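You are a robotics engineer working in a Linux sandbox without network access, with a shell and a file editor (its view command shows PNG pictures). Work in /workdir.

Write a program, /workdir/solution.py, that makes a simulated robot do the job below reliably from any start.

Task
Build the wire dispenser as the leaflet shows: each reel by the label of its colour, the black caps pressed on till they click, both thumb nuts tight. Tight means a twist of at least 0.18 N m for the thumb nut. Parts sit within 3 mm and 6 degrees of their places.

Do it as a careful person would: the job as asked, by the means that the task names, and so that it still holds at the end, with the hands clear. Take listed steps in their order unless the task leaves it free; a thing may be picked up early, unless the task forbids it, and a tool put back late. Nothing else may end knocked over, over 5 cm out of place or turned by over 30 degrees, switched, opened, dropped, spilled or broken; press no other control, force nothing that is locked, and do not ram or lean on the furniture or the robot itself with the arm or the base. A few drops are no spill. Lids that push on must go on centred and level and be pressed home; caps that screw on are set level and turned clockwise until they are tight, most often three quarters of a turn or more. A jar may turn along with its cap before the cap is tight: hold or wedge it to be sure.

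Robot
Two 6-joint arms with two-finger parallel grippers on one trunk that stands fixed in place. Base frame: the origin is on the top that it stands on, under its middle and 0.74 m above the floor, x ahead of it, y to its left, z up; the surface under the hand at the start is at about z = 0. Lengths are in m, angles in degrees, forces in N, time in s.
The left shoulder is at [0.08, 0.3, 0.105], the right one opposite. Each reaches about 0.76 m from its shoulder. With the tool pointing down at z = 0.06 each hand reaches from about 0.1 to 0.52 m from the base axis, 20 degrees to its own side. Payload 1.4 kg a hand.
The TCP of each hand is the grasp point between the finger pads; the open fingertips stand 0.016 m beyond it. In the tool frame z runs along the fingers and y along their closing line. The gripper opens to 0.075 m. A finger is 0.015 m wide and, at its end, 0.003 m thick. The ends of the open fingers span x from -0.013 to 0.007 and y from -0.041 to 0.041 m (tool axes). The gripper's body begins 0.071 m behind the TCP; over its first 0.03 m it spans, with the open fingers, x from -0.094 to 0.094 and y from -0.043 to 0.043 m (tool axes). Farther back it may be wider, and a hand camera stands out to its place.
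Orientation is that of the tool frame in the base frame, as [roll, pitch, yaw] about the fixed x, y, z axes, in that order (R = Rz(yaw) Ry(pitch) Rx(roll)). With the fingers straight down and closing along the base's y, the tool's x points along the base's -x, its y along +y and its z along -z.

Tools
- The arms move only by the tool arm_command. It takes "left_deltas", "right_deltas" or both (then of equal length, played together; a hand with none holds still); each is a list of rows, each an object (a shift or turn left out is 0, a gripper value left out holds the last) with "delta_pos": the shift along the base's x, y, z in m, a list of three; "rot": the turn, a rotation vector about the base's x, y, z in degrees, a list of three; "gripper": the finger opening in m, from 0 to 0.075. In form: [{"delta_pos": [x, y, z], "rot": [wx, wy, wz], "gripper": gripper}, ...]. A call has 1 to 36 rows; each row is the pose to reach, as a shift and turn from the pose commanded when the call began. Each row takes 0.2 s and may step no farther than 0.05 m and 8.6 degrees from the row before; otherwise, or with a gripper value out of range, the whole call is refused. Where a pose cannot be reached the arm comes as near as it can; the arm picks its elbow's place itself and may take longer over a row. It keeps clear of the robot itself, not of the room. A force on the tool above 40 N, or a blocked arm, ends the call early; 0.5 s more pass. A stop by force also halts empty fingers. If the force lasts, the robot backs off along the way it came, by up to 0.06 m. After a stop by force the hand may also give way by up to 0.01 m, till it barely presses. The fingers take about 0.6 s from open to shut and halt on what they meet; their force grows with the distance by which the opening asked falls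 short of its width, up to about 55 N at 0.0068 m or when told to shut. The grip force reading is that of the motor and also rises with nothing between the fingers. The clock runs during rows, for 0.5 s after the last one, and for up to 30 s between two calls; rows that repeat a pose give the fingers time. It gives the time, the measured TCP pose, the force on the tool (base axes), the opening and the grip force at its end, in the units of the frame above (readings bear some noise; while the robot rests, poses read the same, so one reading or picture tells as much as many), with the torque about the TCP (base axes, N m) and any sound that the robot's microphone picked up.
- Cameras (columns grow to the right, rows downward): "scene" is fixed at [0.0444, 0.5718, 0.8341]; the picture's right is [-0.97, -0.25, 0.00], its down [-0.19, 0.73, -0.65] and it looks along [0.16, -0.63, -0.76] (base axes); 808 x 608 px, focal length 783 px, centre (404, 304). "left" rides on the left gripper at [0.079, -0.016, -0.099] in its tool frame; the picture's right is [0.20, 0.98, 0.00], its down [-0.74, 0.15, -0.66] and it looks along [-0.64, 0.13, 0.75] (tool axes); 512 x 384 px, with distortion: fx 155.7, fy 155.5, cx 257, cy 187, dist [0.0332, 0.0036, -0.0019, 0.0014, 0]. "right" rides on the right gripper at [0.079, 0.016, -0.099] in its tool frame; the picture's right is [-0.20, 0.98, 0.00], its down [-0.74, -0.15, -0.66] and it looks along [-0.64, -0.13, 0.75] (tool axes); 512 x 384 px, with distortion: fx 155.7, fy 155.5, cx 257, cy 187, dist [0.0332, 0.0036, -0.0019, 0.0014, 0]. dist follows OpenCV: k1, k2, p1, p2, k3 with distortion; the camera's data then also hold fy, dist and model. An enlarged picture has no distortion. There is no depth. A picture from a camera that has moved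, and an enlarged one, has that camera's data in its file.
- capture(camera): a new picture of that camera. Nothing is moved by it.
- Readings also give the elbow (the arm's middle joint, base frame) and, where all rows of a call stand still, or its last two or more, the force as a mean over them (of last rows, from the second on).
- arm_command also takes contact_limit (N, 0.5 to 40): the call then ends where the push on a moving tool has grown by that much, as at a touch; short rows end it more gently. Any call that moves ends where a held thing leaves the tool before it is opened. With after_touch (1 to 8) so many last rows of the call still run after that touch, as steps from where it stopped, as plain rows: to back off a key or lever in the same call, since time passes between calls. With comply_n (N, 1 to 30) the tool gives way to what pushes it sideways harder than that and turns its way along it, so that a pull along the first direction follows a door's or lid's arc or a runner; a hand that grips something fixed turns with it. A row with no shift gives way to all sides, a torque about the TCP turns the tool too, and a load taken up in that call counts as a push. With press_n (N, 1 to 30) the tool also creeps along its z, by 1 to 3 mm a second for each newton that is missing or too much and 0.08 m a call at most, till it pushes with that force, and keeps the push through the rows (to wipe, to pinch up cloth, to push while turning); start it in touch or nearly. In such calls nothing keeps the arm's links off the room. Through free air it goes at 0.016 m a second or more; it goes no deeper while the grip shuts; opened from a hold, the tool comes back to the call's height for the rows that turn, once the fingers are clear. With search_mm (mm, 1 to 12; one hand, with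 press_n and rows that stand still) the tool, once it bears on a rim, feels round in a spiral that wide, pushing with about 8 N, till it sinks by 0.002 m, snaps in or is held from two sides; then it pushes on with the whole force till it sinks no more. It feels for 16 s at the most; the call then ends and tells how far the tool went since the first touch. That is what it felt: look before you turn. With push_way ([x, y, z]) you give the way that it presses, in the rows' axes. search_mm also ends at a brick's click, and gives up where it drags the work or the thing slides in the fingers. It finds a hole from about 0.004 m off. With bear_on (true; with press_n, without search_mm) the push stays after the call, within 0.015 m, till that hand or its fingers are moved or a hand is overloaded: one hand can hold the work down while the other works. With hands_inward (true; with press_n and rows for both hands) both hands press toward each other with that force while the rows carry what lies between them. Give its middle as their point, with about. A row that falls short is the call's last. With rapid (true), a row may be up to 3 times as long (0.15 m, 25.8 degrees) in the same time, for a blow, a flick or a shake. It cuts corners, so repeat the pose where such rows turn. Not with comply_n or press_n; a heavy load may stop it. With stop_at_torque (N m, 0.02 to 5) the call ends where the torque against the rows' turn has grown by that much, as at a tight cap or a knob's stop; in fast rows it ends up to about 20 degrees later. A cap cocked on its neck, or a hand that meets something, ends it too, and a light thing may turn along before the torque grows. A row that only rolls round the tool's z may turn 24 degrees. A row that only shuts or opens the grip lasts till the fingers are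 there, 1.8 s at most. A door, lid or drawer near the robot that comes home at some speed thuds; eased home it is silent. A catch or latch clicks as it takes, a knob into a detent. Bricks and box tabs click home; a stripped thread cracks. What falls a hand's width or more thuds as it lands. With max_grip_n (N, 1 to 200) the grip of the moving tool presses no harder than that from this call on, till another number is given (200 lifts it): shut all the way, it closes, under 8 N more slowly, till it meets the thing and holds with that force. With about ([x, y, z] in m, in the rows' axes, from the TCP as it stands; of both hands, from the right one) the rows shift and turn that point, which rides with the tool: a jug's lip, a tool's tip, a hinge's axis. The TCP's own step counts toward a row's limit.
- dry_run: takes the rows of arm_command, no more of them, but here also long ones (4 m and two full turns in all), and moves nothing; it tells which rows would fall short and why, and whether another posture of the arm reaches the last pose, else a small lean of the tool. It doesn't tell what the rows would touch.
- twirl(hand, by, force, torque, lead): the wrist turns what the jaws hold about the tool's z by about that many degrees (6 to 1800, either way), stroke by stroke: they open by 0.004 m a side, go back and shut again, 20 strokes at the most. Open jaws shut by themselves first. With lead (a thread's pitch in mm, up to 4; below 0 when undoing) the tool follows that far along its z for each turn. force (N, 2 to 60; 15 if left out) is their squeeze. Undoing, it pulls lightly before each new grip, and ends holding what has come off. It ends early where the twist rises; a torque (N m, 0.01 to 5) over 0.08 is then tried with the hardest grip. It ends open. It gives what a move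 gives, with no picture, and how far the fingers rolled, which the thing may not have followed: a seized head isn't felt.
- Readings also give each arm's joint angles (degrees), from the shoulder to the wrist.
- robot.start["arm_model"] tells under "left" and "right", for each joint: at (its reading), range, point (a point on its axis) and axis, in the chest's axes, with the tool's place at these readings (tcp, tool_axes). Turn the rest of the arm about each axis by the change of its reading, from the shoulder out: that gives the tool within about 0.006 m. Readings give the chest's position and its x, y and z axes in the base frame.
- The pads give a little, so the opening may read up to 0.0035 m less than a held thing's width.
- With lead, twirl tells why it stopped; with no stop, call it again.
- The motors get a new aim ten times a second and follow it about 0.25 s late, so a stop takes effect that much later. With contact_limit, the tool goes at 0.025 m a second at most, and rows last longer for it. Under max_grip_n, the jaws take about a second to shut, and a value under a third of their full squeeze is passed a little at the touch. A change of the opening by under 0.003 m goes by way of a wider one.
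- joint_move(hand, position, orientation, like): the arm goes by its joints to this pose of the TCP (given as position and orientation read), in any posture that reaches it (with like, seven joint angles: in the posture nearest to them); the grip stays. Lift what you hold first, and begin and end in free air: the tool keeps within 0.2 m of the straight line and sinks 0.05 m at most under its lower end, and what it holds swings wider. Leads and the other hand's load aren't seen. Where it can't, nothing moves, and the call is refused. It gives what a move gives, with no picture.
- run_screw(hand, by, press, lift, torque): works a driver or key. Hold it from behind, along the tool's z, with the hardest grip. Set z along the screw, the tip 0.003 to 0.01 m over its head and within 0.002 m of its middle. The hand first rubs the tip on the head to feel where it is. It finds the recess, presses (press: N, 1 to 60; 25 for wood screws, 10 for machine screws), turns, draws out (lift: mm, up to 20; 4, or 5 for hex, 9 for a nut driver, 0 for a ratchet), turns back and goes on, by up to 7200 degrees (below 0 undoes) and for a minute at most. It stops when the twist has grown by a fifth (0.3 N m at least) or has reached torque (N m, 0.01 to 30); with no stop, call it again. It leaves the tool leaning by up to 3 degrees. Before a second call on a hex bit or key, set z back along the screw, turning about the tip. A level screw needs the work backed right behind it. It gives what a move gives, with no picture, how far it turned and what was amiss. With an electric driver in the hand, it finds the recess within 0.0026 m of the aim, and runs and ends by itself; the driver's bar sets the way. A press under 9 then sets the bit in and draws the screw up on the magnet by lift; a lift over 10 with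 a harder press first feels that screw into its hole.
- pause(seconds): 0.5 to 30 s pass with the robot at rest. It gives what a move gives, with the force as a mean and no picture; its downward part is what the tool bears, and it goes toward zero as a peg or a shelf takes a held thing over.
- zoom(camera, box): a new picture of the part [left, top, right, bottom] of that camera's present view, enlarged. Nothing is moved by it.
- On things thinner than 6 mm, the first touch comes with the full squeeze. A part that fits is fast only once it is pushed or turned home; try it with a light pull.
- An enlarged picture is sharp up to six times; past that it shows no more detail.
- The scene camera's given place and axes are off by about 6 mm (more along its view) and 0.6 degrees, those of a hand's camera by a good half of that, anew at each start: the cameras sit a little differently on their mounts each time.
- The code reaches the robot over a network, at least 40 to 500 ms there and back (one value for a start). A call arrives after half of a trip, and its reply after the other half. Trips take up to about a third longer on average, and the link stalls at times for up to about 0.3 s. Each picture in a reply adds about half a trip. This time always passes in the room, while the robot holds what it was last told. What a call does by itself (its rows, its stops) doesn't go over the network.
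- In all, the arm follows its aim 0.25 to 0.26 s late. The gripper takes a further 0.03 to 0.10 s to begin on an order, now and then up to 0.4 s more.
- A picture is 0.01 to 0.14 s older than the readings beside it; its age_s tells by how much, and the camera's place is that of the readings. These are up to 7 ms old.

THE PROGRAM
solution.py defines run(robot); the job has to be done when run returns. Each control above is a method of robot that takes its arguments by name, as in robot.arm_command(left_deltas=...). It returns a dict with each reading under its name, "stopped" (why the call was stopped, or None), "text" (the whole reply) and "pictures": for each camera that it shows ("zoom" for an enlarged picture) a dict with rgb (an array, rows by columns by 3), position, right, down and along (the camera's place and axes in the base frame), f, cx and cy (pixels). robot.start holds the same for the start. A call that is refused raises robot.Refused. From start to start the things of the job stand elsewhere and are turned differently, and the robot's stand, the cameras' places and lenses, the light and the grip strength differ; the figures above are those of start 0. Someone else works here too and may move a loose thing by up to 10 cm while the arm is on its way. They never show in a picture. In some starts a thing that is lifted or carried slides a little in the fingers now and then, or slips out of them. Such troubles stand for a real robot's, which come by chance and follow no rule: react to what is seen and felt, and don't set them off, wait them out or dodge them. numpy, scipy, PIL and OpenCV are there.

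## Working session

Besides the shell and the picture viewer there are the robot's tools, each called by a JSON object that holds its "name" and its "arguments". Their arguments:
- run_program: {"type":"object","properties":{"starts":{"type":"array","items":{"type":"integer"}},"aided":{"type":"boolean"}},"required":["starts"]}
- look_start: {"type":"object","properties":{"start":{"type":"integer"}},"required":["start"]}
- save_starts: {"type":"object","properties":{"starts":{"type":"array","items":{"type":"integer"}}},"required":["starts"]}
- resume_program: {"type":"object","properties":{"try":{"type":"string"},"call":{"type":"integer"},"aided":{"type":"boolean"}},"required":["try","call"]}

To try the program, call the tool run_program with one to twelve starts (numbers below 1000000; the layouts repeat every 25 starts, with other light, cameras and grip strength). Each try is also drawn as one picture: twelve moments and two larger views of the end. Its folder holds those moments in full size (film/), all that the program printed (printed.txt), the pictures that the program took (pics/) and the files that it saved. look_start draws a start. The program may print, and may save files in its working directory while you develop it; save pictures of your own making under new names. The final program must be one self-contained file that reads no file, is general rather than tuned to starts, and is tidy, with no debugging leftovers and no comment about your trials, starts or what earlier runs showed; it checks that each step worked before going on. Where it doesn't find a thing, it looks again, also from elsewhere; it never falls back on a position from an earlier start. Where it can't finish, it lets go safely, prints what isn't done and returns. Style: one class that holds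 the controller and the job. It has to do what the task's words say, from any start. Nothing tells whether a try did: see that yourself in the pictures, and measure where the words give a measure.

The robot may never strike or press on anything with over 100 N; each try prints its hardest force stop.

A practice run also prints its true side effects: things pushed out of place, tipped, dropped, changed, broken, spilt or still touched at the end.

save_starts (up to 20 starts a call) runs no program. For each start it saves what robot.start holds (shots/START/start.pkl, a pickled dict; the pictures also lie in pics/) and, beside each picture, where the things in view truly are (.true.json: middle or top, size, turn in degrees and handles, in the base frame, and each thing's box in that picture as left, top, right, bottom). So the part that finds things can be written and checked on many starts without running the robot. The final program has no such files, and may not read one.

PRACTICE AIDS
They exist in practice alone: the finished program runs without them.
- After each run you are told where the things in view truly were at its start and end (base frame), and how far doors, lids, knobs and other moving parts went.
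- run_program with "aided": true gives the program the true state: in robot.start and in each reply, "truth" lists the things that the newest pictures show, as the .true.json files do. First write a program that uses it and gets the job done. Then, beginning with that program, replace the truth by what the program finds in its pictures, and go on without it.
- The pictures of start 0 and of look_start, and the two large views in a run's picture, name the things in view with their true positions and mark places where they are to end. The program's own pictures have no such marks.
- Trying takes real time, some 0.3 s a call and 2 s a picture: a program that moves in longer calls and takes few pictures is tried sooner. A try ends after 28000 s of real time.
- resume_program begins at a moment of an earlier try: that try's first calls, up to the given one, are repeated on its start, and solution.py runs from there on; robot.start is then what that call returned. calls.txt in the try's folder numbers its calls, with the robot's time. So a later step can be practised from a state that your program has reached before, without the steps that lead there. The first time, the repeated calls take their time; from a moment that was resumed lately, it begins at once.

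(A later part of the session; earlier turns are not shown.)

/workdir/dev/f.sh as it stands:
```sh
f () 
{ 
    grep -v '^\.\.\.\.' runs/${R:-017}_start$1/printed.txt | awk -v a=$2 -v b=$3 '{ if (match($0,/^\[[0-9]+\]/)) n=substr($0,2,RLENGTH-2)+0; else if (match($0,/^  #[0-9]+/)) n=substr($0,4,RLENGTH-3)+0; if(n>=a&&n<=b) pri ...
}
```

```bash
cd /workdir; for s in 57 58 59 60 61 62 63 64 65 66 67 68; do echo "--- $s"; grep -E "MODE|DROPPED|TRUTH|RECOVERED|FAILED|Trace|Error" runs/022_start$s/printed.txt | cut -c1-150 | sed -E 's/DROPPED ([a-z]+ [a-z]+).*/DROP \1/; s/RECOVERED.*/OK/' | tr '\n' ' ' | sed -E 's/\[[0-9]+\] TRUTH//g; s/(\[[0-9]+\] DROP)/\n\1/g; s/, /,/g'; echo; done; grep -h "hardest press" runs/022_start*/printed.txt | sed 's/.*hardest press/hardest press/' | sort | uniq -c; grep -l "hardest press" runs/0*/printed.txt
```

```text
--- 57

[84] DROP felt washer  [([-192,-47,-14],0),([10,88,4],0),([43,176,-14],0)] [116] OK 
[152] DROP felt washer  [([-192,-47,-14],0),([43,77,4],0),([52,133,-4],33)] [186] OK 
[232] DROP felt washer  [([41,-9,4],0),([43,77,4],0),([-28,9,4],0)] [261] OK 
[263] DROP felt washer  [([41,-9,4],0),([43,77,4],0),([31,-52,4],0)] [294] OK 
[325] DROP blue reel  [([104,394,-3],180)] [438] OK 
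[486] DROP green reel  [([119,92,9],90)] [784] FAILED green reel no green reel could be picked up 
--- 58
[72] MODE rolls 
[122] DROP blue reel  [([5,319,9],90)] [172] FAILED blue reel no loose blue reel was found 
[218] DROP black cap  [([-204,-208,-10],0),([-88,-154,-10],0),([-165,-42,-7],90)] [230] OK 
[273] DROP green reel  [([-76,264,-3],0)] [285] OK 
[328] DROP nylon roller  [([-51,242,-11],0),([-174,-160,-11],0),([-177,72,-11],0)] [338] OK 
[392] DROP thumb nut  [([-218,-308,-11],0),([-145,-79,-6],90)] [485] OK 
--- 59
[71] MODE rolls [195] FAILED blue reel no loose blue reel was found 
[232] DROP black cap  [([-78,-163,-10],0),([-124,-153,-10],0),([-204,-337,-10],0)] [242] OK 
[293] DROP green reel  [([-204,-340,-3],0)] [303] OK 
[355] DROP nylon roller  [([17,-338,-11],0),([-170,-61,-11],0),([-143,214,-7],90)] [413] OK 
[459] DROP thumb nut  [([-43,-282,-11],0),([-144,261,-11],0)] [500] OK 
--- 60

[85] DROP felt washer  [([-17,83,4],0),([96,382,-14],0),([-160,163,-14],0)] [116] OK 
[159] DROP felt washer  [([53,90,4],0),([96,382,-14],0),([-19,31,4],0)] [193] OK 
[225] DROP felt washer  [([53,90,4],0),([59,-36,4],0),([54,6,4],0)] [257] OK 
[259] DROP felt washer  [([53,90,4],0),([117,-69,-5],150),([54,6,4],0)] [303] OK 
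[333] DROP blue reel  [] [529] FAILED blue reel no loose blue reel was found 
--- 61
[72] MODE rolls 
[120] DROP blue reel  [([-135,536,10],90)] [170] FAILED blue reel no loose blue reel was found 
[218] DROP black cap  [([-129,155,-7],89),([-146,-104,-10],0),([-104,-213,-10],0)] [299] OK 
[351] DROP green reel  [([-157,520,10],90)] [401] FAILED green reel no loose green reel was found 
[450] DROP nylon roller  [([-49,-225,-11],0),([-155,-158,-11],0),([-184,130,-11],180)] [500] FAILED nylon roller no loose nylon roller was found 
[546] DROP thumb nut  [] [596] FAILED thumb nut no loose thumb nut was found 
--- 62
[72] MODE rolls 
[119] DROP blue reel  [([-84,373,9],90)] [169] FAILED blue reel no loose blue reel was found 
[215] DROP black cap  [([-36,220,-7],90),([-25,-189,-10],0),([-9,-234,-10],0)] [291] OK 
[334] DROP green reel  [([-227,313,-3],180)] [457] FAILED green reel no loose green reel was found 
[497] DROP nylon roller  [([-91,-324,-11],0),([-94,-278,-11],0),([-215,-70,-11],0)] [509] OK 
--- 63

[84] DROP felt washer  [([-247,203,-14],0),([12,109,4],0),([70,239,-14],0)] [116] OK 
[146] DROP felt washer  [([-247,203,-14],0),([41,78,4],0),([43,32,4],180)] [177] OK 
[210] DROP felt washer  [([-98,8,4],0),([41,78,4],0),([38,-7,4],180)] [241] OK 
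[243] DROP felt washer  [([7,-55,4],0),([41,78,4],0),([38,-7,4],180)] [275] OK 
[317] DROP blue reel  [([-14,241,-3],180)] [474] FAILED blue reel no loose blue reel was found 
[541] DROP green reel  [([103,41,8],27)] [654] FAILED green reel no loose green reel was found 
--- 64

[83] DROP felt washer  [([-117,108,-14],0),([-232,-64,-14],0),([-50,212,-14],0)] [116] OK 
[158] DROP felt washer  [([-117,108,-14],0),([-9,-12,4],180),([45,78,4],0)] [188] OK 
[216] DROP felt washer  [([-26,32,4],0),([43,-6,4],180),([45,78,4],0)] [246] OK 
[248] DROP felt washer  [([-13,-18,4],0),([43,-6,4],180),([45,78,4],0)] [277] OK 
[309] DROP blue reel  [([-43,338,9],90)] [500] OK 
[565] DROP green reel  [([146,113,12],134)] [668] OK 
--- 65

[83] DROP felt washer  [([22,120,4],0),([-17,214,-14],0),([-42,311,-14],0)] [112] OK 
[151] DROP felt washer  [([41,96,4],0),([51,60,8],12),([-42,311,-14],0)] [198] OK 
[229] DROP felt washer  [([41,96,4],0),([14,-27,4],0),([44,12,4],0)] [258] OK 
[260] DROP felt washer  [([41,96,4],0),([33,-37,4],180),([44,12,4],0)] [289] OK 
[326] DROP blue reel  [([41,215,-3],180)] [614] FAILED blue reel no blue reel could be picked up 
--- 66

[83] DROP felt washer  [([-38,354,-14],0),([-128,170,-14],0),([-40,94,4],0)] [114] OK 
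[155] DROP felt washer  [([-38,354,-14],0),([-5,53,4],0),([47,86,4],0)] [184] OK 
[213] DROP felt washer  [([13,126,4],0),([46,1,4],0),([47,86,4],0)] [245] OK 
[247] DROP felt washer  [([41,-57,4],0),([46,1,4],0),([47,86,4],0)] [276] OK 
[306] DROP blue reel  [([-182,146,-3],180)] [613] FAILED blue reel no blue reel could be picked up 
--- 67
[71] MODE rolls 
[116] DROP blue reel  [([-152,249,-3],0)] [128] OK 
[181] DROP black cap  [([-88,-243,-10],0),([-129,230,-10],0),([31,-165,-10],0)] [192] OK 
[238] DROP green reel  [([-135,248,-3],0)] [249] OK 
[302] DROP nylon roller  [([95,-161,-11],0),([116,103,-11],0),([-125,221,-7],90)] [432] OK 
[484] DROP thumb nut  [] [496] OK 
[548] DROP red reel  [] [560] OK 
--- 68
[73] MODE rolls 
[125] DROP blue reel  [([-163,217,10],90)] [172] FAILED blue reel no loose blue reel was found 
[211] DROP black cap  [([-190,-97,-10],0),([-139,257,-10],0),([27,-157,-10],0)] [222] OK 
[268] DROP green reel  [([-134,257,-3],0)] [280] OK 
[325] DROP nylon roller  [([-35,-214,-11],0),([-91,-244,-11],0),([-139,256,-11],0)] [337] OK 
[387] DROP thumb nut  [([-140,-237,-6],90),([-4,-343,-11],0)] [479] OK 
[535] DROP red reel  [([-141,-269,10],90)] [582] FAILED red reel no loose red reel was found 
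    234 hardest press of base, trunk or arm so far: 31 N
runs/022_start57/printed.txt
```

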